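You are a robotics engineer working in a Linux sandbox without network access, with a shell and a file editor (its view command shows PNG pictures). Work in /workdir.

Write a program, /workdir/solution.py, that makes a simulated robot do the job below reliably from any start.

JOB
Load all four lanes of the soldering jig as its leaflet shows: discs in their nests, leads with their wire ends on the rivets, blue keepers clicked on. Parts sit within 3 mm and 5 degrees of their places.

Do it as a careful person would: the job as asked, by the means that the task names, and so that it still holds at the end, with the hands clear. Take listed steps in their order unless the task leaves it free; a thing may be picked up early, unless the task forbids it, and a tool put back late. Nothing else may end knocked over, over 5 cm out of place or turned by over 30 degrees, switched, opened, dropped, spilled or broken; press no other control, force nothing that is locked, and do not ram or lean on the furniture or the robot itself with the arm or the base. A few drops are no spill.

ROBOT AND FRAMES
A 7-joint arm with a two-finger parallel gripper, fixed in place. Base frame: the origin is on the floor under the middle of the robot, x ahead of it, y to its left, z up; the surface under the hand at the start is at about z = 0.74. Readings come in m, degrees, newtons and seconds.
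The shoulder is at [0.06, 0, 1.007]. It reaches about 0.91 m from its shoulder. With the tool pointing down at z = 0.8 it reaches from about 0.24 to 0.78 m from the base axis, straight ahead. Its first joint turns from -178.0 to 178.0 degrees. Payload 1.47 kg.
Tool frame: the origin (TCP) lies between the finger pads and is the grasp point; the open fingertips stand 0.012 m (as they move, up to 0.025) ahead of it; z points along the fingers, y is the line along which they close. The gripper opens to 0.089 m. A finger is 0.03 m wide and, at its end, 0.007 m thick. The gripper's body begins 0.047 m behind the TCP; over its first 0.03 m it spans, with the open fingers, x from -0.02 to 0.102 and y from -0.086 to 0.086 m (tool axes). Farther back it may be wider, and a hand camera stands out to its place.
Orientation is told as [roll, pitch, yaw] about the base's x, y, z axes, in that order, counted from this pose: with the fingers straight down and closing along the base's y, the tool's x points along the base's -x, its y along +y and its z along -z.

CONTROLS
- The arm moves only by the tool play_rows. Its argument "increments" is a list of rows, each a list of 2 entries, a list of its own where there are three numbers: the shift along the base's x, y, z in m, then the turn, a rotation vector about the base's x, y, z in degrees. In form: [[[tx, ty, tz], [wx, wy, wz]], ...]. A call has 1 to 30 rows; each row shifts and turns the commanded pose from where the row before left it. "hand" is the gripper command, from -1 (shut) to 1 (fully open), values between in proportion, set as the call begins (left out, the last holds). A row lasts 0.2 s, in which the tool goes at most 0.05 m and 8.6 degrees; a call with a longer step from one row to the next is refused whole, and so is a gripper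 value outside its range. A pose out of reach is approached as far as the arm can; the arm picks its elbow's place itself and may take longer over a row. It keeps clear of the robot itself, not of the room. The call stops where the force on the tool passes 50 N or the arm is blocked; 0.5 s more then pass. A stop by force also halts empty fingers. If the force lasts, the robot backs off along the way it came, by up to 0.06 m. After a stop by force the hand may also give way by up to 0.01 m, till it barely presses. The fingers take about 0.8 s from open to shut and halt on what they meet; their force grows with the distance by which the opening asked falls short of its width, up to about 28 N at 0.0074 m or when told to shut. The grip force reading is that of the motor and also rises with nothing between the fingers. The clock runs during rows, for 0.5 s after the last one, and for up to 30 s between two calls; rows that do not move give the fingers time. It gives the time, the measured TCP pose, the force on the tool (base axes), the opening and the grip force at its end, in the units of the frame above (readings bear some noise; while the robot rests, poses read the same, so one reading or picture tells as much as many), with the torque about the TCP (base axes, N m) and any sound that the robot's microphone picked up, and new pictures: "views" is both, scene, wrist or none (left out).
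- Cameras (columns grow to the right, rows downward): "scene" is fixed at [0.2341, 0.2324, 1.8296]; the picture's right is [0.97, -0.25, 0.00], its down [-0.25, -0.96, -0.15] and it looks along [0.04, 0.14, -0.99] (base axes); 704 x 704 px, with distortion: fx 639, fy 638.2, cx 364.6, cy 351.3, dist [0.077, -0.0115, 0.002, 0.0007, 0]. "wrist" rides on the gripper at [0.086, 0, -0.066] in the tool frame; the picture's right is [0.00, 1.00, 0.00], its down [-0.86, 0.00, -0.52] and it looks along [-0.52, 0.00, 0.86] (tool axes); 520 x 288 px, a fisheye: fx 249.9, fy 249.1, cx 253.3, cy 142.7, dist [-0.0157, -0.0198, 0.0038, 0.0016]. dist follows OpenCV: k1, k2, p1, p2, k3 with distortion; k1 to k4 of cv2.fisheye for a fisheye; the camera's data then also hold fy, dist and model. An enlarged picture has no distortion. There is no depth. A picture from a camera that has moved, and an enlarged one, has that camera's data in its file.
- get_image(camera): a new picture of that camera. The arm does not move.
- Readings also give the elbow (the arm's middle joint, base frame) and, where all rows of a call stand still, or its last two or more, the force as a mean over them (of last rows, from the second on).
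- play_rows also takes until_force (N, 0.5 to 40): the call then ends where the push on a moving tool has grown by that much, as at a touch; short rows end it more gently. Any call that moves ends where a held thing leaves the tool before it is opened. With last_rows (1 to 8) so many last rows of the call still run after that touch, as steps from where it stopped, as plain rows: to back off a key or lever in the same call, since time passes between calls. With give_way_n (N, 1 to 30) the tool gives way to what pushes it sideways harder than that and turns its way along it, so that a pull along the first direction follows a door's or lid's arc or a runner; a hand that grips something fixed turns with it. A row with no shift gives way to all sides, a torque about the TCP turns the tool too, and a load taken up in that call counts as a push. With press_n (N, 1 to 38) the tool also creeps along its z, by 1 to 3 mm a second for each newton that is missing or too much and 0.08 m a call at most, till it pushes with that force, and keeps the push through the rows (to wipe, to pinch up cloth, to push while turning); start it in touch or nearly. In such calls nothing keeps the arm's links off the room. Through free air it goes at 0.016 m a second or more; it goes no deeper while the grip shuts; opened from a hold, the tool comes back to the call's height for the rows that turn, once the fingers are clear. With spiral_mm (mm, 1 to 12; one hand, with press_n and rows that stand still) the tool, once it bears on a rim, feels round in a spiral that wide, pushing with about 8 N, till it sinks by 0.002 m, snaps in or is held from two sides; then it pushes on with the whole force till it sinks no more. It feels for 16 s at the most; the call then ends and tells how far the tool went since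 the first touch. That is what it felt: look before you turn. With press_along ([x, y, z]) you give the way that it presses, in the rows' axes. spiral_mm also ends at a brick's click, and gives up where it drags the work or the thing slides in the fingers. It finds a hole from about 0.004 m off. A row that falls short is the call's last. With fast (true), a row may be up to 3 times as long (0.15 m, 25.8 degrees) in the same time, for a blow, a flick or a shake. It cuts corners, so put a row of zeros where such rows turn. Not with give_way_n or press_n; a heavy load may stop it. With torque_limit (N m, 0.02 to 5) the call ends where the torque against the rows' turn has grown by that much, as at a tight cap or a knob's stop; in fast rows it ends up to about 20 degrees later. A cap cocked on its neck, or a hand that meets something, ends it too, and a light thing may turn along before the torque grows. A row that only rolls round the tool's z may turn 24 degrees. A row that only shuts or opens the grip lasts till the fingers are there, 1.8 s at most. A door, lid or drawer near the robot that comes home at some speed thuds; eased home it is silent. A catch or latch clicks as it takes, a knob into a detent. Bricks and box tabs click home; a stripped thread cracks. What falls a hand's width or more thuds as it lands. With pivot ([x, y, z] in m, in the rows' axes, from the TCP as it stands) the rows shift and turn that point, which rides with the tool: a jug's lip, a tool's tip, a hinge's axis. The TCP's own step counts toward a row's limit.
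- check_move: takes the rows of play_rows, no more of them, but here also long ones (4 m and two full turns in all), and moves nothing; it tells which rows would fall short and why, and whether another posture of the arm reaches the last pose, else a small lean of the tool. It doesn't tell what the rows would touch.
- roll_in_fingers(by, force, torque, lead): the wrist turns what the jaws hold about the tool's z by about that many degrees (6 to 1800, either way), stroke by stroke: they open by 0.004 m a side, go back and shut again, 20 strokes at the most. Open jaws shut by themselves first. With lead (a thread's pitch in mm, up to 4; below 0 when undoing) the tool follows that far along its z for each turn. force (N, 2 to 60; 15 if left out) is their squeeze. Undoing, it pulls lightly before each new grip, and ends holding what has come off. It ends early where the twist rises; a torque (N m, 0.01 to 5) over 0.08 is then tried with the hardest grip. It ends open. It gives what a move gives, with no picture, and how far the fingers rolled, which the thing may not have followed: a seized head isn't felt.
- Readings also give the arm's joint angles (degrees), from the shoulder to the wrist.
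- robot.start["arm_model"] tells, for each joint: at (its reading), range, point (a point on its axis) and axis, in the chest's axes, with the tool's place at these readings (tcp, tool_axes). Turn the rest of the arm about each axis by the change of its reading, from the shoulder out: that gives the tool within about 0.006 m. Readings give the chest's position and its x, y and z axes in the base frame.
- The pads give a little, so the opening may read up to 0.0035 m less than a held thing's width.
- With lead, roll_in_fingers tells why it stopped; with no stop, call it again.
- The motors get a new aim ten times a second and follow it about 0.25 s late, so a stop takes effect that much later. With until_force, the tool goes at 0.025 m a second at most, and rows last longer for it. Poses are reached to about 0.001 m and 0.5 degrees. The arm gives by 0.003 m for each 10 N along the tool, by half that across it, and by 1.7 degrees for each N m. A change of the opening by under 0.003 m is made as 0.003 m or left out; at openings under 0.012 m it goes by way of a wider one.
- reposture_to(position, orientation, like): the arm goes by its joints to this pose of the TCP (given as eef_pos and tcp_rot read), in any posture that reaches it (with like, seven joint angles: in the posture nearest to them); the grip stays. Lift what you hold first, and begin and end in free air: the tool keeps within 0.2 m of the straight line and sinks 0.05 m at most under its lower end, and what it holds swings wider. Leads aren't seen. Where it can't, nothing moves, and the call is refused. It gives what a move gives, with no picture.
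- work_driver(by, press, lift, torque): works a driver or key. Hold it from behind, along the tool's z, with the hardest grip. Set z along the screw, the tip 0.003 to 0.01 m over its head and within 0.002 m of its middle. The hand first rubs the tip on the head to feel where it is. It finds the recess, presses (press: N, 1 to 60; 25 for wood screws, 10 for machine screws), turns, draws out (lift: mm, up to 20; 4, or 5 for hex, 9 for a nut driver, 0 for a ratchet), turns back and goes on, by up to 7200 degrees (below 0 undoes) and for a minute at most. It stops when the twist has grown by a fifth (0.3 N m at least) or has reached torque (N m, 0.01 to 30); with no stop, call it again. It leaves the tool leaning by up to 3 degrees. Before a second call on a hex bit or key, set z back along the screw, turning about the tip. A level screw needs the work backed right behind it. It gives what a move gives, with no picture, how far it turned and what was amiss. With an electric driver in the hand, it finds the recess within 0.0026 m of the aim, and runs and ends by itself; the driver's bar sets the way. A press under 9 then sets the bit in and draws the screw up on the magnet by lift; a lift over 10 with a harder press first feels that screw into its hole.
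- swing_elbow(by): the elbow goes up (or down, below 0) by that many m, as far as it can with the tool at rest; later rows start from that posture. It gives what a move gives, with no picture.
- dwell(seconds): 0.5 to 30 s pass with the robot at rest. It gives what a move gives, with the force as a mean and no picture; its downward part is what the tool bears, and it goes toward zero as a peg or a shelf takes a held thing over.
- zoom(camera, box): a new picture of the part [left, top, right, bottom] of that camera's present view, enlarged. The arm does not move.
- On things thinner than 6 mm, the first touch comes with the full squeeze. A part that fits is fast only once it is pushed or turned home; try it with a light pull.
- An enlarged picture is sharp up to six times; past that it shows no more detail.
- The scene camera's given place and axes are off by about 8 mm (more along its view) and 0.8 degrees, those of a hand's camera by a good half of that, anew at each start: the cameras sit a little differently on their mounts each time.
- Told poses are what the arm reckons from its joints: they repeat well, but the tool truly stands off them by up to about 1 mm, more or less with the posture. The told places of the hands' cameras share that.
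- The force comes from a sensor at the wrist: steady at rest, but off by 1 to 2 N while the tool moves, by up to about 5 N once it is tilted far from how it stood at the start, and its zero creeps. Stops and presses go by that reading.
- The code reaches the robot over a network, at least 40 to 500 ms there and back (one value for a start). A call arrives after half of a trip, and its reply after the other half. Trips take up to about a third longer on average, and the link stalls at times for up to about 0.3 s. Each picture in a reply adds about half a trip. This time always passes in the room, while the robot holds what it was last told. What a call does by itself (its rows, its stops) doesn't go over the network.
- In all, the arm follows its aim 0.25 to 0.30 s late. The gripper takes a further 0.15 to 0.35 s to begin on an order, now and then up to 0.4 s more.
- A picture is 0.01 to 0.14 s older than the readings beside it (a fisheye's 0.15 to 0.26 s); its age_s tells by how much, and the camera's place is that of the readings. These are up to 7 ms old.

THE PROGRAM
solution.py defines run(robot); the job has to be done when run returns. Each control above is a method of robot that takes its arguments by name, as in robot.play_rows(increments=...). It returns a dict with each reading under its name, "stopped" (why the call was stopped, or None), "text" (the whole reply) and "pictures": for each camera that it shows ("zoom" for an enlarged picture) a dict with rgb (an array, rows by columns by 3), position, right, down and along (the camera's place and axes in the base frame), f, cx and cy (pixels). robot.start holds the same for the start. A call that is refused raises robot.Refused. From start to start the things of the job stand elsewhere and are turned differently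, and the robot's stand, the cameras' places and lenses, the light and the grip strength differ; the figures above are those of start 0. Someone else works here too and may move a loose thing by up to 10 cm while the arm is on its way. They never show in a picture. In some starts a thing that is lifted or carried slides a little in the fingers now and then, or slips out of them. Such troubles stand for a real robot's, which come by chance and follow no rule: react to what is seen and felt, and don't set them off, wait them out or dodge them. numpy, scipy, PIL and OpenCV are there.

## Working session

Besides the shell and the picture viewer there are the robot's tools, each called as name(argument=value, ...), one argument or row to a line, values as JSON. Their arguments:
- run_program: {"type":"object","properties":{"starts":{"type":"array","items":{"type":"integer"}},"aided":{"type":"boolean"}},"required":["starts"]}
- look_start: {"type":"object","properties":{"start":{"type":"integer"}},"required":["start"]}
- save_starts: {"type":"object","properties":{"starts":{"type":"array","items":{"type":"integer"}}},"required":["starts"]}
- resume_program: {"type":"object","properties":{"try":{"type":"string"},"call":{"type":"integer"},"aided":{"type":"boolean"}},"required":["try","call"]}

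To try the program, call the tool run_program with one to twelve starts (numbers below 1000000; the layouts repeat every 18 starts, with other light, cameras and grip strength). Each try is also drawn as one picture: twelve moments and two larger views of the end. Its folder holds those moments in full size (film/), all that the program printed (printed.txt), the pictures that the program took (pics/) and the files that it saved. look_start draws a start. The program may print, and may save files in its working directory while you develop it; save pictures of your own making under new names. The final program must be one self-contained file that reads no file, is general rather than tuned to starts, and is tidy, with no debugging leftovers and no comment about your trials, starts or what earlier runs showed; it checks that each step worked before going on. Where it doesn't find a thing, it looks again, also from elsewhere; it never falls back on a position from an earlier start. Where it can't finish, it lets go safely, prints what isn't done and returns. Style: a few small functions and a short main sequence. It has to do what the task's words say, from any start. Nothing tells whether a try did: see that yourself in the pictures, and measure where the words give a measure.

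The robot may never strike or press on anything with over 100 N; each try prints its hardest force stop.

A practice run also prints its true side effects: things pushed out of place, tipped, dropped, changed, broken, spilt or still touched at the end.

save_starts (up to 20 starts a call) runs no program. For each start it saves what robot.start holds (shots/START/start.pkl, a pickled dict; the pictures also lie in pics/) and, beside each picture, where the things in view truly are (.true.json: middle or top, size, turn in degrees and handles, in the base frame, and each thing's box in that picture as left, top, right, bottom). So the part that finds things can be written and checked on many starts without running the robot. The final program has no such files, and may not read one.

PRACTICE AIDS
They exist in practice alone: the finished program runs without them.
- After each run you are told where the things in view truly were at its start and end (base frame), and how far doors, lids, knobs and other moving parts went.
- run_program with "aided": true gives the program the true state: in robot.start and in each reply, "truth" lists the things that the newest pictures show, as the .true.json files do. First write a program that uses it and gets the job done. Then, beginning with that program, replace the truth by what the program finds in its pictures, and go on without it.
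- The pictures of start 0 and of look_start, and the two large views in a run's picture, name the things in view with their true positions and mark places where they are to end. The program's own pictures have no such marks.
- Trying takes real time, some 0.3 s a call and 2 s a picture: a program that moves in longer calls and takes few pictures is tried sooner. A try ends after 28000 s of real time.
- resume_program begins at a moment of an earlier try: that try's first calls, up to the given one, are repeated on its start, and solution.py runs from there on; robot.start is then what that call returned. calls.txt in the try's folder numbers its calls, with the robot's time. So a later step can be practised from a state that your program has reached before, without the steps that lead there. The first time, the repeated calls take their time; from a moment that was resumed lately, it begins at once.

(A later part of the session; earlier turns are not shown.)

```bash
cd /workdir; wc -l src/*.py dev/*.py; cat src/1_*.py src/2_*.py
```

```text
   174 src/1_geometry.py
    87 src/2_things.py
   233 src/3_vision.py
   163 src/4_arm.py
    80 src/5_kinds.py
   159 src/6_bench.py
   122 src/7_plan.py
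   157 src/8_main.py
   101 dev/ba1.py
    78 dev/base.py
    19 dev/e1.py
    32 dev/e2.py
    26 dev/e3.py
    80 dev/geo.py
    35 dev/geo2.py
    16 dev/grip_view.py
    25 dev/hook.py
    13 dev/k1.py
    10 dev/k2.py
    39 dev/lib.py
    10 dev/mont.py
    20 dev/p1.py
     7 dev/sheet.py
     8 dev/showshots.py
    16 dev/stats.py
     9 dev/stats2.py
    35 dev/t0.py
    73 dev/t1.py
    30 dev/t2.py
     9 dev/t3.py
     6 dev/t4.py
     9 dev/tile.py
     6 dev/v0.py
    25 dev/v1.py
     5 dev/v2.py
    11 dev/v3.py
    16 dev/v4.py
    16 dev/v4b.py
    15 dev/v5.py
    24 dev/v6.py
    10 dev/v7.py
    64 dev/vis.py
  2073 total
"""Load the four lanes of the soldering jig: first the discs, then the leads, then the keepers.

Lengths are in millimetres, angles in degrees, and poses are 4x4 matrices in the base frame.
Everything is found with the wrist camera by fitting solid models of the things to its pictures.
"""
from collections import Counter
from dataclasses import dataclass, field
from functools import cached_property, lru_cache
from itertools import accumulate, islice, product

import cv2
import numpy as np
from numpy.linalg import inv, norm
from scipy.optimize import least_squares
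from scipy.spatial import ConvexHull
from scipy.spatial.transform import Rotation

RANDOM = np.random.default_rng(0)


class Trouble(Exception):
    """A step did not work out."""


# ---------------------------------------------------------------- geometry

def frame(axes, origin):
    pose = np.zeros(np.shape(axes)[:-2] + (4, 4))
    pose[..., :3, :3], pose[..., :3, 3], pose[..., 3, 3] = axes, origin, 1
    return pose


def shift(x=0.0, y=0.0, z=0.0):
    return frame(np.eye(3), (x, y, z))


def screw(turn_vector, origin=(0, 0, 0)):
    return frame(Rotation.from_rotvec(turn_vector, degrees=True).as_matrix(), origin)


def turn(axis, angle):
    return screw(np.eye(3)["xyz".index(axis)] * angle)


def turn_vector(pose):
    return Rotation.from_matrix(pose[:3, :3]).as_rotvec(degrees=True)


def between(start, end, share):
    change = inv(start) @ end
    return start @ screw(share * turn_vector(change), share * change[:3, 3])


def place(pose, points):
    """The points carried by a pose, or by each of a stack of poses."""
    moved = np.asarray(points) @ np.swapaxes(pose[..., :3, :3], -1, -2)
    return moved + (pose[:3, 3] if pose.ndim == 2 else pose[..., None, :3, 3])


def unit(vectors):
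    return vectors / np.maximum(norm(vectors, axis=-1, keepdims=True), 1e-9)


def bearing(vector):
    return np.degrees(np.arctan2(vector[1], vector[0]))


def wrap(angle):
    return (angle + 180) % 360 - 180


def tilt(pose):
    """The angle between a pose's z axis and the vertical."""
    return np.degrees(np.arccos(np.clip(pose[2, 2], -1, 1)))


def level(pose, point=(0, 0, 0)):
    """An upright frame at a point of the pose, with its y axis along that of the pose."""
    return shift(*place(pose, point)) @ turn("z", bearing(pose[:3, 1]) - 90)


def upright_turn(pose):
    """The shortest turn that brings a pose's z axis to the vertical."""
    return unit(np.cross(pose[:3, 2], (0, 0, 1)) + 1e-6 * pose[:3, 0]) * tilt(pose)


def spread_out(reach, step):
    """Evenly spaced values from -reach to reach, the small ones first."""
    return sorted(np.arange(-(reach // step), reach // step + 1) * step, key=abs)


def box(xs, ys, zs):
    return np.array(list(product(xs, ys, zs)), float)


def drum(x, y, rings, sides=20):
    """An upright solid of revolution through (radius, height) rings."""
    angles = np.arange(sides) * 2 * np.pi / sides
    return np.array([(x + r * np.cos(a), y + r * np.sin(a), z) for r, z in rings for a in angles])


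def rod(start, end, radius, sides=8):
    along = np.subtract(end, start)
    across = unit(np.cross((0, 0, 1), along))
    pose = frame(np.c_[across, np.cross(unit(along), across), unit(along)], start)
    return place(pose, drum(0, 0, [(radius, 0), (radius, norm(along))], sides))


def mirrored(*solids):
    return [points * (1, side, 1) for points in solids for side in (1, -1)]


class Shape:
    """A union of convex solids, given as (tint, list of point sets) groups."""

    def __init__(self, *groups, grain=2.0):
        self.grain = grain
        self.hulls = [ConvexHull(points) for _, solids in groups for points in solids]
        self.tints = np.array([tint for tint, solids in groups for _ in solids], np.float32)
        self.corners = np.vstack([hull.points for hull in self.hulls])
        self.middle = (self.corners.min(0) + self.corners.max(0)) / 2
        self.centres = np.array([(hull.min_bound + hull.max_bound) / 2 for hull in self.hulls])
        self.radii = np.array([norm(hull.max_bound - hull.min_bound) / 2 for hull in self.hulls])
        planes = [np.unique(hull.equations.round(5), axis=0) for hull in self.hulls]
        self.planes = np.array([np.resize(p, (max(map(len, planes)), 4)) for p in planes])
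        edges = [(k, hull.points[np.delete(hull.simplices[a], i)], hull.equations[[a, b], :3])
                 for k, hull in enumerate(self.hulls) for (a, i), b in np.ndenumerate(hull.neighbors)
                 if a < b and hull.equations[a, :3] @ hull.equations[b, :3] < 0.9999]
        self.owners, self.ends, self.faces = map(np.array, zip(*edges))
        self.sharp = (self.faces[:, 0] * self.faces[:, 1]).sum(1) < 0.8

    @cached_property
    def cloud(self):
        """Points all over the surface, about one grain apart."""
        patches = []
        for a, b, c in np.vstack([hull.points[hull.simplices] for hull in self.hulls]):
            u, v = np.meshgrid(*(np.linspace(0, 1, int(1.5 * norm(p - a) / self.grain) + 2) for p in (b, c)))
            patches.append((a + u[..., None] * (b - a) + v[..., None] * (c - a))[u + v <= 1])
        points = np.vstack(patches)
        _, first = np.unique(np.round(points / self.grain) @ (1e8, 1e4, 1), return_index=True)
        return np.vstack([self.corners, points[first]])

    def hides(self, points, eye, owners=None):
        """Which of the points are out of the eye's sight, the solids they lie on aside."""
        rays, offsets = unit(eye - points), self.centres - eye
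        near = (offsets ** 2).sum(1) - (rays @ offsets.T) ** 2 < self.radii ** 2
        if owners is not None:
            near[np.arange(len(points)), owners] = False
        which, solid = np.nonzero(near)
        planes = self.planes[solid]
        height = np.einsum("pfc,pc->pf", planes[..., :3], points[which]) + planes[..., 3] + 0.05
        climb = np.einsum("pfc,pc->pf", planes[..., :3], rays[which])
        crossing = -height / np.where(abs(climb) < 1e-9, 1e-9, climb)
        enter = np.where(climb <= -1e-9, crossing, 0).max(1, initial=0)
        leave = np.where(climb > -1e-9, crossing, np.inf).min(1, initial=np.inf)
        blocked = enter < np.minimum(leave, norm(eye - points[which], axis=1))
        return np.isin(np.arange(len(points)), which[blocked])

    def outline(self, eye, spacing):
        """Points on the edges that face the eye, `spacing` radians apart: (points, outward, owners, on rim)."""
        facing = np.einsum("efc,ec->ef", self.faces, eye - self.ends[:, 0]) > 0
        rim = facing[:, 0] != facing[:, 1]
        edges = np.flatnonzero(rim | facing.all(1) & self.sharp)
        across = np.cross(unit(self.ends[edges, 0] - eye), unit(self.ends[edges, 1] - eye))
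        lengths = norm(across, axis=1)
        marks = np.arange(spacing / 2, lengths.sum(), spacing)
        index = np.searchsorted(lengths.cumsum(), marks)
        share = ((lengths.cumsum()[index] - marks) / lengths[index])[:, None]
        edges, across = edges[index], unit(across[index])
        points = self.ends[edges, 0] * share + self.ends[edges, 1] * (1 - share)
        outward = across * np.where((across * self.faces[edges].sum(1)).sum(1) < 0, -1, 1)[:, None]
        return points, outward, self.owners[edges], rim[edges]


# ---------------------------------------------------------------- the things

# A tint tells how a solid stands out from what is around it, in log brightness, redness and blueness.
PLAIN, BLACK, BLUE, RED = (0, 0, 0), (-2, 0, 0.5), (0, -0.7, 1.4), (0, 2, 0)
BROWN, COPPER, STEEL = (0, 3, 0), (2, 2, 0), (0, -1.5, 3)

LANES = (78, 26, -26, -78)
PLATE_TOP = 10


def notch(xs, inner, outer, floor, top, bevel=(2.5, 3.55)):
    """Two bevelled cheeks and the floor between them."""
    cheek = np.vstack([box(xs, (inner, outer), (8, top - bevel[1])), box(xs, (inner + bevel[0], outer), (top,))])
    return mirrored(cheek) + [box(xs, (-inner, inner), (8, floor))]


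def jig_shape():
    """Origin on the table under the middle of the saddles, x towards the nests."""
    guide = np.vstack([box((13.2, 16.9), (-5, 5), (22, 26.4)), box((14.8, 16.9), (-5, 5), (28,))])
    lane = [drum(85, 0, [(17, 10), (17, 22)]), box((-227, -215), (-15, 15), (10, 26.5)),
            *(place(shift(85) @ turn("z", angle), guide) for angle in (42, -42, 138, -138)),
            *notch((98.6, 102.8), 2.85, 6.25, 22, 34.8, (1.7, 2.35)), *notch((-7, 7), 5.05, 18, 25.5, 35),
            *notch((-182.2, -176), 5.4, 13, 25.4, 34), *notch((-192.8, -187.7), 5.4, 13, 25.4, 34),
            *mirrored(drum(0, 12.5, [(2, 35), (2, 43.9), (1, 45)], 12))]
    return Shape((BROWN, [box((-234.5, 112.6), (-111.8, 111.8), (0.2, PLATE_TOP - 0.2))]),
                 (STEEL, [points + (0, y, 0) for y in LANES for points in lane]))


def rest_shape():
    """Origin on the table under the middle, x along the leads; it has room for its ribs either way round."""
    ribs = [box((side * near, side * far), (-82, 82), (8, 28)) for side in (1, -1) for near, far in ((48, 58), (102, 115))]
    return Shape((BROWN, [box((-117.5, 117.5), (-85, 85), (0, 8))]), (PLAIN, ribs))


def disc_shape():
    """Origin in the middle of the underside, x towards the T."""
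    stem = shift(13.6, 0, 6.4) @ turn("y", 20.4)
    return Shape((BLACK, [drum(0, 0, [(12.8, 3), (12.8, 6)]), drum(0, 0, [(9, 0), (9, 3)])]),
                 (COPPER, mirrored(*(drum(x, y, [(1.85, 6), (1.85, 6.6)], 8) for x, y in ((-0.8, 8), (-5.7, 5.6))))),
                 ((1, 0, 0), [box((5.7, 13.6), (-2.35, 2.35), (6, 6.76))]),
                 ((0, 0, 3), [place(stem, box((-0.38, 0.38), (-2.35, 2.35), (0, 12.2))),
                              place(stem, box((-0.38, 0.38), (-14, 14), (12.2, 15.5)))]))


def lead_shape():
    """Origin in the grommet, x towards the wire ends, the red wire at +y."""
    def wire(*points):
        return [rod(a, b, 1.35) for a, b in zip(points, points[1:])]

    red = wire((210, 1.8, 0), (238, 5.2, 0), (256, 7.5, 0), (266.3, 8, 0))
    red += wire((0, 2.7, 0), (-8, 2.7, 0), (-17.8, 8.55, 0))
    green = wire((210, 0.4, 1.6), (238, -2.9, 0), (261.4, -5.8, 0)) + wire((0, 0, 0), (-17.8, 0, 0))
    grommet = place(turn("y", 90), drum(0, 0, [(8.9, -2.25), (10.1, -0.9), (10.1, 0.9), (8.9, 2.25)]))
    return Shape((BLACK, [rod((10, 0, 0), (210.4, 0, 0), 4.5, 16), rod((0, 0, 0), (10, 0, 0), 4.9, 16), grommet]),
                 (RED, red), ((-1, -1, 0), green + [points * (1, -1, 1) for points in red]),
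                 ((0, 0, 3), [rod((-17.8, y, 0), (-44.9, y, 0), 3.2, 12) for y in (-8.55, 0, 8.55)]))


def keeper_shape():
    """Origin in the middle of the underside, z towards the knob, the holes along y."""
    return Shape((BLUE, [box((-6.9, 6.9), (-17.9, 17.9), (0.1, 8.9)), box((-6.75, 6.75), (-7.8, 7.8), (8.9, 20.8))]),
                 (PLAIN, mirrored(drum(0, 12.5, [(2.4, 0), (2.4, 9)], 12))))


def fingertip(opening):
    """How far the fingertips stand ahead of the TCP."""
    return np.sqrt(55 ** 2 - (opening / 2 - 9) ** 2) - 30


@lru_cache(maxsize=None)
def fingers(opening):
    half, tip = opening / 2, fingertip(opening)
    links = np.vstack([box((-15, 15), (half + 2, half + 17), (tip - 37,)),
                       box((-18, 18), (5, 56 + 0.35 * opening), (-50,))])
    return Shape((PLAIN, mirrored(box((-15, 15), (half, half + 7), (tip - 40, tip)), links,
                                  box((-7.5, 7.5), (half + 7, half + 13), (tip - 40, tip - 12)))), grain=4)


# The gripper's body, the box on its back, the camera and the wrist, all a little oversize.
HAND = Shape((PLAIN, [box((-39, 39), (-56, 56), (-150, -45)), box((-60, -33), (-30, 30), (-132, -84)),
                      box((39, 115), (-25, 25), (-115, -53)), drum(0, 0, [(52, -150), (52, -300)], 12)]), grain=10)
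JIG, REST = jig_shape(), rest_shape()
COLUMN = Shape((PLAIN, [drum(0, 0, [(95, 0), (95, 350)])]), grain=3)
# The leaflet is a tent, here with room to spare; its origin is the middle of its front foot, x away from the reader.
LEAFLET = Shape((PLAIN, [np.vstack([box((-2, 200), (-222, 222), (0,)), box((84, 110), (-222, 222), (280,))])]), grain=3)
```

```bash
cd /workdir; cat src/3_*.py src/4_*.py
```

```text
# ---------------------------------------------------------------- fitting models to pictures

def camera_pose(picture):
    axes = Rotation.from_matrix(np.c_[picture["right"], picture["down"], picture["along"]]).as_matrix()
    return frame(axes, 1000 * np.array(picture["position"]))


def sample(image, pixels):
    return cv2.remap(image, pixels.astype(np.float32), None, cv2.INTER_LINEAR, borderMode=cv2.BORDER_REPLICATE)


class View:
    """An enlarged wrist picture, with the pose of its camera and the (shape, pose) pairs that stand in the way."""

    def __init__(self, picture, tool, mount, opening):
        self.tool, self.camera = tool, tool @ mount
        self.focal, self.centre = picture["f"], np.array([picture["cx"], picture["cy"]])
        self.covers = [(fingers(round(opening)), tool)]
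        rgb = cv2.GaussianBlur(picture["rgb"].astype(np.float32), (0, 0), 1.0)
        red, green, blue = cv2.split(np.log(rgb + 6))
        self.colour = cv2.merge([(red + green + blue) / 3, red - green, blue - green])
        self.tone = np.sqrt(rgb / 255)

    @property
    def eye(self):
        return self.camera[:3, 3]

    def project(self, points):
        local = (points - self.eye) @ self.camera[:3, :3]
        return local[..., :2] / np.maximum(local[..., 2:], 1) * self.focal + self.centre

    def shows(self, points, covers=()):
        pixels = self.project(points)
        shown = ((pixels > 3) & (pixels < len(self.tone) - 4)).all(1)
        for shape, pose in (*self.covers, *covers):
            shown[shown] = ~shape.hides(place(inv(pose), points[shown]), place(inv(pose), self.eye))
        return shown

    def outline(self, shape, pose, count):
        """Roughly `count` points on those of the shape's edges that are in sight: (points, outward, tints)."""
        eye = place(inv(pose), self.eye)
        span = min(norm(np.ptp(shape.corners, axis=0)) / norm(eye - shape.middle), len(self.tone) / self.focal)
        points, outward, owners, rim = shape.outline(eye, 8 * span / count)
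        keep = self.shows(place(pose, points))
        keep[keep] = ~shape.hides(points[keep], eye, owners[keep])
        return place(pose, points[keep]), outward[keep] @ pose[:3, :3].T, (shape.tints[owners] * rim[:, None])[keep]

    def contrast(self, shape, poses):
        """How well the colours step across the outline at each of its points, for each of a stack of like poses."""
        points, outward, tints = self.outline(shape, poses[0], 200)
        points, outward, tints = (values[tints.any(1)] for values in (points, outward, tints))
        if len(points) == 0:
            return np.zeros((len(poses), 0))
        step = self.project(points + outward) - self.project(points)
        step += 1.2 * unit(step)
        pixels = self.project(place(poses @ inv(poses[0]), points))
        change = sample(self.colour, pixels - 0.5 * step) - sample(self.colour, pixels + step)
        return np.clip(np.einsum("npc,pc->np", change, tints), -0.5, 1)

    def edges(self, points, outward, reach):
        """For each point the way out to the likeliest edge within `reach`, its strength, and pixels per mm."""
        pixels = self.project(points)
        step = self.project(points + outward) - pixels
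        scale = norm(step, axis=1)
        width = int(np.clip(reach * np.median(scale), 2, 25))
        offsets = np.arange(-width - 2, width + 3)
        profile = sample(self.tone, pixels[:, None] + offsets[:, None] * unit(step)[:, None])
        slope = norm(profile[:, 2:] - profile[:, :-2], axis=2)
        trio, offsets = np.stack([slope[:, :-2], slope[:, 1:-1], slope[:, 2:]]), offsets[2:-2]
        merit = (trio.argmax(0) == 1) * np.sqrt(trio[1]) * np.exp(-1.5 * (offsets / width) ** 2)
        before, peak, after = trio[:, np.arange(len(points)), merit.argmax(1)]
        fraction = np.clip(0.5 * (before - after) / np.minimum(before - 2 * peak + after, -1e-6), -0.5, 0.5)
        strength = np.clip((peak - 0.02) / 0.06, 0, 1) * merit.any(1)
        return (offsets[merit.argmax(1)] + fraction) / scale, strength, scale


def likeness(shape, views, pose):
    """How much the views look like the shape at this pose: about 0 for not at all, up to 1."""
    steps = np.concatenate([view.contrast(shape, pose[None])[0] for view in views])
    return steps.sum() / max(len(steps), 20)


def search(shape, views, spot, doubt, postures):
    """The pose that explains the views' colours best, out of the postures at and around an upright frame.

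    `doubt` tells how far off the frame may be: three turns and three shifts; what rises or sinks does so along
    the first view's line of sight.
    """
    sight = place(inv(spot), views[0].eye)
    for spread in (1, 0.5, 0.2):
        trials = RANDOM.normal(size=(max(2000 // len(postures), 100), 6)) * doubt * spread
        trials[0] = 0
        trials[:, 2:5] += np.c_[-trials[:, 1] * sight[1], trials[:, 5:] * sight[:2]] / sight[2]
        spots = spot @ screw(trials[:, :3], trials[:, 3:])
        scores = [sum(view.contrast(shape, spots @ posture).sum(1) for view in views) for posture in postures]
        best, trial = np.unravel_index(np.argmax(scores), np.shape(scores))
        spot = spots[trial]
    return spot @ postures[best]


def refine(shape, views, guess, doubt, reaches=(2.5, 2, 1.5, 1, 0.7, 0.7)):
    """Pull the shape's edges onto those in the views; `doubt` holds three turns and three shifts, as in `level`."""
    origin = level(guess, shape.middle)
    change, pose, prior = np.zeros(6), guess, np.diag(1 / np.square(doubt))
    for reach in reaches:
        found = []
        for view in views:
            points, outward, _ = view.outline(shape, pose, 600)
            if len(points) > 10:
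                lever, normal = place(inv(origin), points), outward @ origin[:3, :3]
                found.append((np.c_[np.radians(np.cross(lever, normal)), normal], *view.edges(points, outward, reach)))
        if not found:
            break
        slopes, misses, strength, scale = map(np.concatenate, zip(*found))
        step = np.zeros(6)
        for _ in range(5):
            left = (misses - slopes @ step) / np.maximum(reach / 3, 0.6 / scale)
            weights = strength / (1 + left ** 2) ** 1.5 * np.minimum(scale, 5) ** 2 * 200 / len(misses)
            step = np.linalg.solve(slopes.T * weights @ slopes + prior, slopes.T * weights @ misses - prior @ change)
        change += step
        pose = origin @ screw(change[:3], change[3:]) @ inv(origin) @ guess
    return pose


def fit(shape, views, spot, doubt, postures=(np.eye(4),)):
    return refine(shape, views, search(shape, views, spot, doubt, postures), doubt)


# ---------------------------------------------------------------- the table from above

class Chart:
    """The table top from above, as layers of brightness and of kinds of colour."""
    CELL, SIZE = 2, 560

    def __init__(self, views, origin, covers=()):
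        self.origin, self.eyes = origin, [view.eye for view in views]
        steps = (np.arange(self.SIZE) - self.SIZE // 2) * self.CELL
        self.points = place(origin, np.dstack([*np.meshgrid(steps, steps), np.zeros((self.SIZE, self.SIZE))]))
        colour, seen = np.zeros((self.SIZE, self.SIZE, 3), np.float32), np.zeros((self.SIZE, self.SIZE), bool)
        for view in views:
            shown = np.uint8(view.shows(self.points.reshape(-1, 3), covers)).reshape(seen.shape)
            fresh = (cv2.erode(shown, np.ones((11, 11))) > 0) & ~seen
            colour[fresh] = sample(view.colour, view.project(self.points))[fresh]
            seen |= fresh
        central = colour[seen & (norm(self.points - origin[:3, 3], axis=2) < 260)]
        counts, reds, blues = np.histogram2d(*central[:, 1:].T, bins=100, range=[(-1, 1), (-1, 1)])
        row, column = np.unravel_index(cv2.GaussianBlur(counts, (0, 0), 1).argmax(), counts.shape)
        light, red, blue = cv2.split(colour - np.float32([central[:, 0].mean(), reds[row] + 0.01, blues[column] + 0.01]))
        table = seen & (abs(red) < 0.055) & (abs(blue) < 0.09) & (light > -0.3)
        broad = cv2.morphologyEx(np.uint8(table), cv2.MORPH_OPEN, np.ones((15, 15)))
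        _, patches, sizes, _ = cv2.connectedComponentsWithStats(broad)
        broad *= sizes[patches, cv2.CC_STAT_AREA] > 1500
        self.top = seen & (cv2.fillConvexPoly(broad, cv2.convexHull(cv2.findNonZero(broad)), 1) > 0)
        layers = dict(light=light, table=table, other=~table, red=np.clip(red - 0.3, 0, 0.5),
                      brown=(red > 0.2) & (blue > -0.6), grey=(blue > 0.09) & (abs(red - 0.03) < 0.17),
                      blue=(blue > 0.45) & (blue + red > 0.1) & (red < 0))
        self.layers = {name: np.float32(layer * self.top) for name, layer in layers.items()}

    def cells(self, points):
        return np.int32(np.round(place(inv(self.origin), points)[..., :2] / self.CELL) + self.SIZE // 2)

    def erase(self, shape, pose, names=("other", "red", "brown", "grey", "blue")):
        """Blank out what a thing covers."""
        for eye, hull in product(self.eyes, shape.hulls):
            rays = place(pose, hull.points) - eye
            outline = cv2.convexHull(self.cells(eye + rays * (self.origin[2, 3] - eye[2]) / rays[:, 2:]))
            for name in names:
                cv2.polylines(cv2.fillConvexPoly(self.layers[name], outline, 0), [outline], True, 0, 2)

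    def find(self, template, step, count=1, length=0):
        """The best places of a template, which scores above 0 by the layers' means over rectangles."""
        middle, size = (self.SIZE // 2,) * 2, (self.SIZE,) * 2
        best, angles = np.zeros(size, np.float32), np.zeros(size)
        for angle in range(0, 360, step):
            warp = cv2.getRotationMatrix2D(middle, angle, 1)
            turned = lru_cache(lambda name: cv2.warpAffine(self.layers[name], warp, size))

            def mean(name, x, y, long, wide):
                blurred = cv2.blur(turned(name), (long // self.CELL | 1, wide // self.CELL | 1))
                return np.roll(blurred, (-round(y / self.CELL), -round(x / self.CELL)), (0, 1))

            score = cv2.warpAffine(template(mean), warp, size, flags=cv2.INTER_LINEAR | cv2.WARP_INVERSE_MAP)
            angles[score > best] = angle
            best = np.maximum(best, score)
        found = []
        while len(found) < count and best.max() > 0:
            cell = np.unravel_index(best.argmax(), size)
            found.append(frame(self.origin[:3, :3], self.points[cell]) @ turn("z", angles[cell]))
            ends = self.cells(place(found[-1], [(-length, 0, 0), (length, 0, 0)]))
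            cv2.line(best, *ends.tolist(), 0, (20 if length else 40) // self.CELL)
        return found


def plate_score(mean, x, long, wide):
    """A brown rectangle with no brown just outside it."""
    outside = sum(mean("brown", x + side * (long + 10) / 2, 0, 8, wide) + mean("brown", x, side * (wide + 10) / 2, long, 8)
                  for side in (1, -1))
    return mean("brown", x, 0, long, wide) - outside / 8


def jig_score(mean):
    steel = mean("grey", 87, 0, 24, 180) + mean("grey", 0, 0, 12, 190) + mean("grey", -221, 0, 10, 180)
    return plate_score(mean, -61, 347, 224) + steel / 3 - 0.85


def rest_score(mean):
    return plate_score(mean, 0, 235, 170) - 0.45


def leaflet_score(mean):
    ends = mean("table", 0, 235, 20, 30) + mean("table", 0, -235, 20, 30)
    return np.minimum(mean("grey", 7, 0, 10, 420), mean("table", -9, 0, 10, 420) + 0.2) + ends / 6 - 0.9


def lead_score(mean):
    """A grey line with the sleeves at one end and the red wire at the other, about the middle of the sheath."""
    line = mean("grey", 0, 0, 200, 4) - np.maximum(mean("grey", 0, 12, 200, 4), mean("grey", 0, -12, 200, 4))
    ends = mean("grey", -138, 0, 24, 20) - mean("grey", 140, 0, 40, 20) + 4 * mean("red", 140, 0, 40, 20)
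    return np.minimum(line, 0.4 - 2 * mean("light", 0, 0, 200, 4)) + np.minimum(ends, 1) / 4 - 0.5


def disc_score(mean):
    """A grey spot that is darker than what is around it, or any spot with bare table around it."""
    around = [(19, 0), (-19, 0), (0, 19), (0, -19)]
    darker = np.median([mean("light", x, y, 6, 6) for x, y in around], axis=0) - mean("light", 0, 0, 18, 18)
    apart = mean("other", 0, 0, 18, 18) - np.median([mean("other", x, y, 6, 6) for x, y in around], axis=0)
    return np.maximum(np.minimum(darker, 2 * mean("grey", 0, 0, 18, 18)) - 0.2, 2 * apart - 1.2)


def keeper_score(mean):
    return mean("blue", 0, 0, 18, 18) - 0.5 * mean("blue", 0, 0, 60, 60) - 0.35


# ---------------------------------------------------------------- the arm

DOWN = turn("x", 180)  # the tool pointing down, its camera towards +x
FULL_OPENING = 89


class Chain:
    """The arm's joints."""

    def __init__(self, start):
        model = start["arm_model"]
        chest = frame(np.transpose(start["chest axes"]), 1000 * np.array(start["chest position"]))
        self.zero, self.limits = np.array(model["at"]), np.array(model["range"], float)
        self.limits[[3, 4, 6]] = (42, 176), (-90, 90), (-168, 168)
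        self.points = place(chest, 1000 * np.array(model["point"]))
        self.axes = unit(model["axis"] @ chest[:3, :3].T)
        axes = Rotation.from_matrix(np.transpose(model["tool_axes"])).as_matrix()
        self.tool = chest @ frame(axes, 1000 * np.array(model["tcp"]))
        self.foot = shift(*self.points[0, :2])

    def forward(self, joints):
        """The tool's pose, and how it shifts and turns with each degree of each joint."""
        spins = Rotation.from_rotvec(self.axes * (joints - self.zero)[:, None], degrees=True).as_matrix()
        links = np.array(list(accumulate((frame(s, p - s @ p) for s, p in zip(spins, self.points)), np.matmul)))
        tool, axes = links[-1] @ self.tool, np.einsum("jab,jb->ja", links[:, :3, :3], self.axes)
        levers = tool[:3, 3] - place(links, self.points[:, None])[:, 0]
        return tool, np.c_[np.radians(np.cross(axes, levers)), axes].T

    def solve(self, pose):
        """Comfortable joint angles for a pose, with the elbow up; None if there are none."""
        azimuth, *_, twist = self.polar(pose)
        joints, weights = np.array([azimuth, 15, 0, 85, 0, 60, -twist]), np.repeat([1, 5], 3)
        for _ in range(25):
            tool, slopes = self.forward(joints)
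            miss = weights * np.r_[(pose - tool)[:3, 3], turn_vector(pose @ inv(tool))]
            if norm(miss) < 0.5:
                return joints if abs(joints[2]) < 45 else None
            slopes = weights[:, None] * slopes * (joints[:, None] != self.limits).all(1)
            step = slopes.T @ np.linalg.solve(slopes @ slopes.T + 0.02 * np.eye(6), miss)
            joints = np.clip(joints + step * min(1, 25 / abs(step).max()), *self.limits.T)
        return None

    def polar(self, pose, near_twist=0):
        """A pose as azimuth, radius, height, two angles of lean, and twist about the tool's axis."""
        position = pose[:3, 3] - self.foot[:3, 3]
        turned = turn("z", -bearing(position)) @ pose @ DOWN
        lean = -upright_turn(turned)
        twist = near_twist + wrap(bearing((screw(-lean) @ turned)[:3, 0]) - near_twist)
        return np.array([bearing(position), norm(position[:2]), position[2], *lean[:2], twist])

    def unpolar(self, values):
        azimuth, radius, height, *lean, twist = values
        return self.foot @ turn("z", azimuth) @ screw((*lean, 0), (radius, 0, height)) @ turn("z", twist) @ DOWN


class Arm:
    """The robot with its gripper and wrist camera; `load` is the part in the fingers, and `hold` its pose there."""

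    def __init__(self, robot):
        self.robot, self.reading, self.chain = robot, robot.start, Chain(robot.start)
        self.aim, self.load, self.hold, self.heard = self.pose, None, None, ""
        self.lens = robot.start["pictures"]["wrist"]
        self.mount = self.told_mount = inv(self.pose) @ camera_pose(self.lens)

    @property
    def pose(self):
        axes = Rotation.from_euler("xyz", self.reading["tcp_rot"], degrees=True).as_matrix()
        return frame(axes, 1000 * np.array(self.reading["eef_pos"])) @ turn("y", 180)

    @property
    def opening(self):
        return 1000 * self.reading["width"]

    def play(self, rows, **options):
        """Run rows; tells whether they all ran."""
        for first in range(0, len(rows), 30):
            self.reading = self.robot.play_rows(increments=rows[first:first + 30], **options)
            self.heard += str(self.reading.get("heard", ""))
            if self.reading["stopped"]:
                self.aim = self.pose
                return False
        return True

    def wait(self, count=1, **options):
        return self.play([[[0, 0, 0], [0, 0, 0]]] * count, **options)

    def follow(self, poses, step=45, **options):
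        """Go straight from pose to pose, `step` at most in a row; a repeated pose is a short rest."""
        rows = []
        for pose in poses:
            way, spin = (pose - self.aim)[:3, 3], turn_vector(pose @ inv(self.aim))
            count = int(max(norm(way) / step, norm(spin) / 8)) + 1
            rows += [[(way / count / 1000).tolist(), (spin / count).tolist()]] * count
            self.aim = pose
        finished = self.play(rows, **options)
        self.aim = between(self.aim, self.pose, 0.5)
        return finished

    def go(self, poses, **options):
        if not self.follow(poses, **options):
            raise Trouble(f"the arm was stopped ({self.reading['stopped']})")

    def grip(self, opening):
        self.wait(hand=float(np.clip(2 * opening / FULL_OPENING - 1, -1, 1)))

    def reposture(self, pose):
        joints = self.chain.solve(pose)
        angles = Rotation.from_matrix((pose @ turn("y", 180))[:3, :3]).as_euler("xyz", degrees=True)
        self.reading = self.robot.reposture_to(position=(pose[:3, 3] / 1000).tolist(), orientation=angles.tolist(),
                                               like=joints.tolist())
        self.aim = self.pose

    def facing(self, target, axes, distance, below=0):
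        """The pose with these axes in which the camera sees the target so far away, so many degrees below its axis."""
        sight = place(self.mount @ turn("x", -below), (0, 0, distance))
        return shift(*target) @ axes @ shift(*-sight)

    def zoom(self, left, top, side):
        picture = self.robot.zoom(camera="wrist", box=[left, top, left + side, top + side])["pictures"]["zoom"]
        return View(picture, camera_pose(picture) @ inv(self.told_mount), self.mount, self.opening)

    def look(self, points):
        """An enlarged picture that takes in the points, as far as the camera can."""
        local, size = place(inv(self.pose @ self.mount), points), np.array(self.lens["rgb"].shape[1::-1])
        angles = np.arctan2(norm(local[:, :2], axis=1), local[:, 2])[:, None]
        pixels = np.clip(self.lens["f"] * angles * unit(local[:, :2]) + (self.lens["cx"], self.lens["cy"]), 0, size)
        side = int(np.clip(np.ptp(pixels, axis=0).max(), 90, size[1]))
        corner = np.clip((pixels.min(0) + pixels.max(0) - side) / 2, 0, size - side)
        return self.zoom(*corner.astype(int).tolist(), side)

    def body(self):
        """Points all over the hand and what it holds, in the tool's frame."""
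        held = [place(self.hold, self.load.kind.shape.cloud[::4])] if self.load else []
        return np.vstack([HAND.cloud, fingers(round(self.opening)).cloud, *held])

    def routes(self, goal, table):
        """Ways that lead up, across and down to the goal: the lowest first, then ones drawn in or higher."""
        chain, body, joints = self.chain, self.body(), self.chain.solve(goal)
        if joints is None:
            return
        ends = np.array([chain.polar(self.aim, -self.reading["joint angles"][6]), chain.polar(goal, -joints[6])])
        lowest = np.array([place(pose, body)[:, 2].min() for pose in (self.aim, goal)])
        for height, radius in product((62, 110, 320), (2000, 560, 490, 420)):
            high = ends + np.outer(np.maximum(table + height - lowest, 0), np.eye(6)[2])
            drawn = np.minimum(high, (np.inf, radius, np.inf, np.inf, np.inf, np.inf))
            corners = [high[0], *(drawn if (drawn != high).any() else []), high[1]]
            if all(chain.solve(chain.unpolar(corner)) is not None for corner in corners[1:]):
                legs = [np.linspace(a, b, int(norm((b - a) / (5, 44, 44, 7.5, 7.5, 7.5))) + 2)
                        for a, b in zip(corners, corners[1:])]
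                yield [chain.unpolar(values) for leg in legs for values in leg]

    def route(self, goal, terrain):
        body = self.body()
        return next((route for route in self.routes(goal, terrain.table)
                     if all(terrain.gap(place(pose, body)) > 1 for pose in route)), None)

    def travel(self, goal, terrain):
        route = self.route(goal, terrain)
        if not route:
            raise Trouble("there is no free way for the arm")
        self.go(route[:1] + route + route[-1:] + [goal] * 3)
```

```bash
cd /workdir; cat src/5_*.py src/6_*.py
```

```text
# ---------------------------------------------------------------- the kinds of part

FIT_FOR_LANES = 2.1  # dearer grasps serve only to move a part aside
TIPPING = 28  # let go at this tilt, a part falls upright


@dataclass(eq=False)
class Grasp:
    pose: np.ndarray  # of the tool, in the part's frame
    width: float
    cost: float


@dataclass(eq=False)
class Kind:
    name: str
    shape: Shape
    template: tuple  # the arguments with which the chart finds it
    heart: tuple  # the point that the template marks
    doubt: tuple  # how far its pose may be off the template's
    focus: tuple  # the point to look at from close by
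    slide: tuple  # how far it may have slid in the fingers
    postures: list  # the ways it may lie, about its heart
    seats: list  # its poses in a lane
    grasps: list


@dataclass(eq=False)
class Part:
    kind: Kind
    pose: np.ndarray
    lane: float = None  # set once it is known to sit there
    mishaps: Counter = field(default_factory=Counter)


def grasps(pinch, width, leans, rolls=(0,), offset=0, depth=5, cost=0):
    """Grasps that close along the pinch's y axis and lean towards its x axis, with the camera on either side."""
    return [Grasp(pinch @ turn("y", -lean) @ turn("x", roll) @ DOWN @ shift(-offset, 0, depth - fingertip(width))
                  @ turn("z", side), width, cost + abs(lean - leans[0]) / 20 + abs(roll) / 5 + side / 150)
            for lean, roll, side in product(leans, rolls, (0, 180))]


def disc_kind():
    by_bar = grasps(shift(18.4, 0, 19.3), 28, sorted(range(-168, 180, 13), key=lambda lean: abs(lean - 27)), (0, 11, -11, 22, -22), -3, 4.5)
    postures = [turn("z", yaw) for yaw in range(0, 360, 20)]
    return Kind("disc", disc_shape(), (disc_score, 45, 8), (0, 0, 4), (2, 2, 7, 2.5, 2.5, 8), (6, 0, 8), (2, 4, 1, 1.5, 0.7, 1.5), postures,
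                [shift(85, 0, 22)], by_bar)


def lead_kind():
    by_sheath = []
    for x in (80, 65, 95, 50, 110, 125, 35, 140, 160, 25, 195):
        by_sheath += grasps(shift(x), 9.2, [0], (0, 14, -14, 28, -28), 0, 4.5, abs(x - 78) / 40)
        for end in (0, 180):
            by_sheath += grasps(shift(x) @ turn("z", end), 9.2, [15, 28], (0, 14, -14), -11, 3.5, 1.5 + abs(x - 78) / 40)
    return Kind("lead", lead_shape(), (lead_score, 2, 7, 200), (105, 0, 0), (8, 4, 0.8, 7, 2, 12), (40, 0, 0), (5, 1, 0.4, 2, 0.5, 0.7),
                [turn("x", 0), turn("x", 180)], [shift(-185, 0, 30)], by_sheath)


def keeper_kind():
    lying = turn("y", 90)
    by_knob = [grasp for end in (0, 180) for grasp in grasps(shift(z=16) @ turn("z", end), 15.8, [0], (0,), 7, 4.5)[:1]]
    by_knob += grasps(shift(z=15) @ lying @ turn("z", 180), 15.8, [0], (0,), -10.5, 5.3)
    across = [grasp for z, end, width in ((4.5, 0, 35.8), (4.5, 180, 35.8), (10.4, 90, 20.8), (10.4, 270, 20.8))
              for grasp in grasps(shift(2, 0, z) @ lying @ turn("z", end), width, [0, 20, 35], (0,), -6, 2.5, 2.2)]
    postures = [turn("z", yaw) @ inv(lying) for yaw in range(0, 360, 20)] + [turn("z", yaw) for yaw in range(0, 180, 20)]
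    return Kind("keeper", keeper_shape(), (keeper_score, 360, 6), (0, 0, 8), (2, 2, 7, 2.5, 2.5, 8), (0, 0, 8), (1, 3, 1, 1.5, 0.7, 1.5), postures,
                [shift(z=35), shift(z=35) @ turn("z", 180)], by_knob + across)


DISC, LEAD, KEEPER = disc_kind(), lead_kind(), keeper_kind()


def locate(kind, views, spot):
    """The pose of a part whose heart is near an upright frame; None if the views show no such part there."""
    postures = [posture @ shift(*np.negative(kind.heart)) for posture in kind.postures]
    pose = fit(kind.shape, views, spot, kind.doubt, postures)
    return pose if likeness(kind.shape, views, pose) > 0.33 else None


# ---------------------------------------------------------------- what is on the table

TABLE_HEIGHT = 740
CLUTTER_HEIGHT = 60
# The points of the jig's frame over which the table is surveyed; the later ones serve when something is missing.
STATIONS = ((-10, 170, 0), (-80, -90, 0), (50, -60, 0), (-130, 130, 0), (-140, -190, 0), (20, 290, 0))


class Bench:
    """The jig, the other fixtures by their shapes, the parts, and the lie of the ground between them."""

    def __init__(self, jig, foot):
        self.jig, self.parts = jig, []
        self.fixtures = {JIG: jig, COLUMN: foot @ shift(z=jig[2, 3])}
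        self.ground = np.zeros((Chart.SIZE * Chart.CELL,) * 2, np.float32)

    def things(self, but=None):
        return [(part.kind.shape, part.pose) for part in self.parts if part is not but]

    def terrain(self, margin=4, but=None):
        return Terrain(self.jig, self.ground, [*self.fixtures.items(), *self.things(but)], margin)

    def loose(self, kind=None):
        return [part for part in self.parts if part.lane is None and kind in (None, part.kind)]

    def empty_lanes(self, kind):
        return [lane for lane in LANES if not any(part.kind is kind and part.lane == lane for part in self.parts)]


class Terrain:
    """The heights of the ground and of (shape, pose) pairs on it, widened by a margin, in cells of one millimetre."""

    def __init__(self, jig, ground, things, margin):
        self.jig, self.table, self.heights = jig, jig[2, 3], ground.copy()
        for shape, pose in things:
            points = place(pose, shape.cloud)
            np.maximum.at(self.heights, self.cells(points), np.float32(points[:, 2] - self.table))
        self.heights = cv2.dilate(self.heights, np.ones((2 * margin + 1,) * 2))

    def cells(self, points):
        cells = np.round(place(inv(self.jig), points)[:, 1::-1]).astype(int) + len(self.heights) // 2
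        return tuple(np.clip(cells, 0, len(self.heights) - 1).T)

    def under(self, points):
        return self.heights[self.cells(points)]

    def gap(self, points):
        return (points[:, 2] - self.table - self.under(points)).min()


def station(arm, jig, point):
    """A reachable pose from which the camera overlooks the table around a point of the jig's frame."""
    for lean, distance in ((28, 520), (22, 500), (38, 520), (14, 470), (50, 520)):
        pose = arm.facing(place(jig, point), frame(jig[:3, :3], 0) @ turn("y", -lean) @ DOWN, distance, -9)
        if arm.chain.solve(pose) is not None:
            return pose
    raise Trouble("the arm cannot overlook the table")


def panorama(arm):
    return [arm.zoom(left, 0, 200) for left in (63, 243)]


def find_jig(arm):
    """Look for the jig from above, first where the scene camera points; gives its rough pose and a view of it."""
    scene = camera_pose(arm.robot.start["pictures"]["scene"])
    azimuth, radius = arm.chain.polar(scene @ shift(z=(TABLE_HEIGHT - scene[2, 3]) / scene[2, 2]))[:2]
    arm.go([shift(z=max(TABLE_HEIGHT + 340 - arm.aim[2, 3], 0)) @ arm.aim])
    for swing, radius in [(0, max(radius, 400)), *product(spread_out(120, 30), (420, 580))]:
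        guess = arm.chain.unpolar([np.clip(azimuth + swing, -160, 160), radius, TABLE_HEIGHT, 0, 0, 0]) @ DOWN
        arm.reposture(station(arm, guess, (0, 0, 0)))
        arm.wait(2, hand=1)
        views = panorama(arm)
        for spot in Chart(views, guess @ shift(z=PLATE_TOP)).find(jig_score, 3):
            jig = fit(JIG, views, spot @ shift(z=-PLATE_TOP), (0.5, 0.5, 1, 3, 3, 9))
            if likeness(JIG, views, jig) > 0.3:
                return jig, views[0]
    raise Trouble("the jig was not found")


def reconcile(told_mount, jig, sightings):
    """The camera's mount and the level jig that best agree with (tool pose, jig pose seen by the camera) pairs."""
    marks = box((-200, 80), (-80, 80), (20,))

    def poses(values):
        return told_mount @ screw(values[:3], values[3:6]), level(jig) @ screw((0, 0, values[6]), values[7:])

    def misses(values):
        mount, pose = poses(values)
        return np.r_[np.ravel([place(tool @ mount @ seen - pose, marks) for tool, seen in sightings]),
                     values[:3] / 0.6, values[3:6] / 10]

    return poses(least_squares(misses, np.zeros(10), loss="soft_l1").x)


def calibrate(arm, jig, view):
    """Work out how the camera truly sits on the hand by seeing the jig from several sides; gives the bench."""
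    sightings = [(view.tool, inv(view.camera) @ jig)]
    outward = bearing((jig - arm.chain.foot)[:3, 3])
    for twist, lean in ((75, 25), (0, 0), (-75, 25), (-40, 0), (40, 25), (90, 0), (-90, 0)):
        pose = arm.facing(place(jig, (-70, 0, 0)), turn("z", outward + twist) @ turn("y", -lean) @ DOWN, 290, -8)
        terrain = Bench(level(jig), arm.chain.foot).terrain()
        if arm.route(pose, terrain):
            arm.travel(pose, terrain)
            view = arm.zoom(109, 0, 288)
            seen = fit(JIG, [view], level(jig), (0.5, 0.5, 0.6, 5, 5, 6))
            if likeness(JIG, [view], seen) > 0.25:
                sightings.append((view.tool, inv(view.camera) @ seen))
                arm.mount, jig = reconcile(arm.told_mount, jig, sightings)
        if len(sightings) == 4:
            return Bench(jig, arm.chain.foot)
    raise Trouble("the jig could not be measured")


def take_stock(bench, views):
    """Bring the bench up to date with views of the whole table."""
    origin = bench.jig @ shift(z=PLATE_TOP)
    for spot in Chart(views, origin).find(leaflet_score, 3):
        bench.fixtures[LEAFLET] = spot @ shift(z=-PLATE_TOP)
    chart = Chart(views, origin, [(LEAFLET, bench.fixtures[LEAFLET])] if LEAFLET in bench.fixtures else [])
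    chart.erase(JIG, bench.jig, ("other", "brown"))
    for spot in chart.find(rest_score, 3):
        bench.fixtures[REST] = fit(REST, views, spot @ shift(z=-PLATE_TOP), (0.01, 0.01, 1, 3, 3, 0.01))
        chart.erase(REST, bench.fixtures[REST], ("other",))
    bench.parts = [part for part in bench.parts
                   if part.lane is not None and likeness(part.kind.shape, views, part.pose) > 0.15]
    for part in bench.parts:
        chart.erase(part.kind.shape, part.pose)
    for kind in (LEAD, KEEPER, DISC):
        for spot in chart.find(*kind.template):
            if len(bench.loose(kind)) < len(bench.empty_lanes(kind)):
                pose = locate(kind, views, spot)
                if pose is not None:
                    bench.parts.append(Part(kind, pose))
                    chart.erase(kind.shape, pose)
    clutter = cv2.morphologyEx(chart.layers["other"], cv2.MORPH_OPEN, np.ones((9, 9)))
    brink = 1 - cv2.erode(np.float32(chart.top), np.ones((25, 25)))
    bench.ground = np.kron(np.where(clutter, CLUTTER_HEIGHT, -brink / 2), np.ones((Chart.CELL,) * 2, np.float32))


def survey(arm, bench, wanted):
    """Look over the table from two places, and from more while the leaflet or a wanted kind of part is missing."""
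    views = []
    arm.grip(FULL_OPENING)
    for point in STATIONS:
        arm.travel(station(arm, bench.jig, point), bench.terrain())
        pair = panorama(arm)
        seen = refine(JIG, pair, bench.jig, (0.15, 0.15, 0.3, 2, 2, 1))
        for view in pair:
            view.camera = bench.jig @ inv(seen) @ view.camera
        views = pair + views[:2]
        if len(views) > 2:
            take_stock(bench, views)
            if LEAFLET in bench.fixtures and all(len(bench.loose(k)) == len(bench.empty_lanes(k)) for k in wanted):
                return
    if LEAFLET not in bench.fixtures:
        raise Trouble("the leaflet was not found")
```

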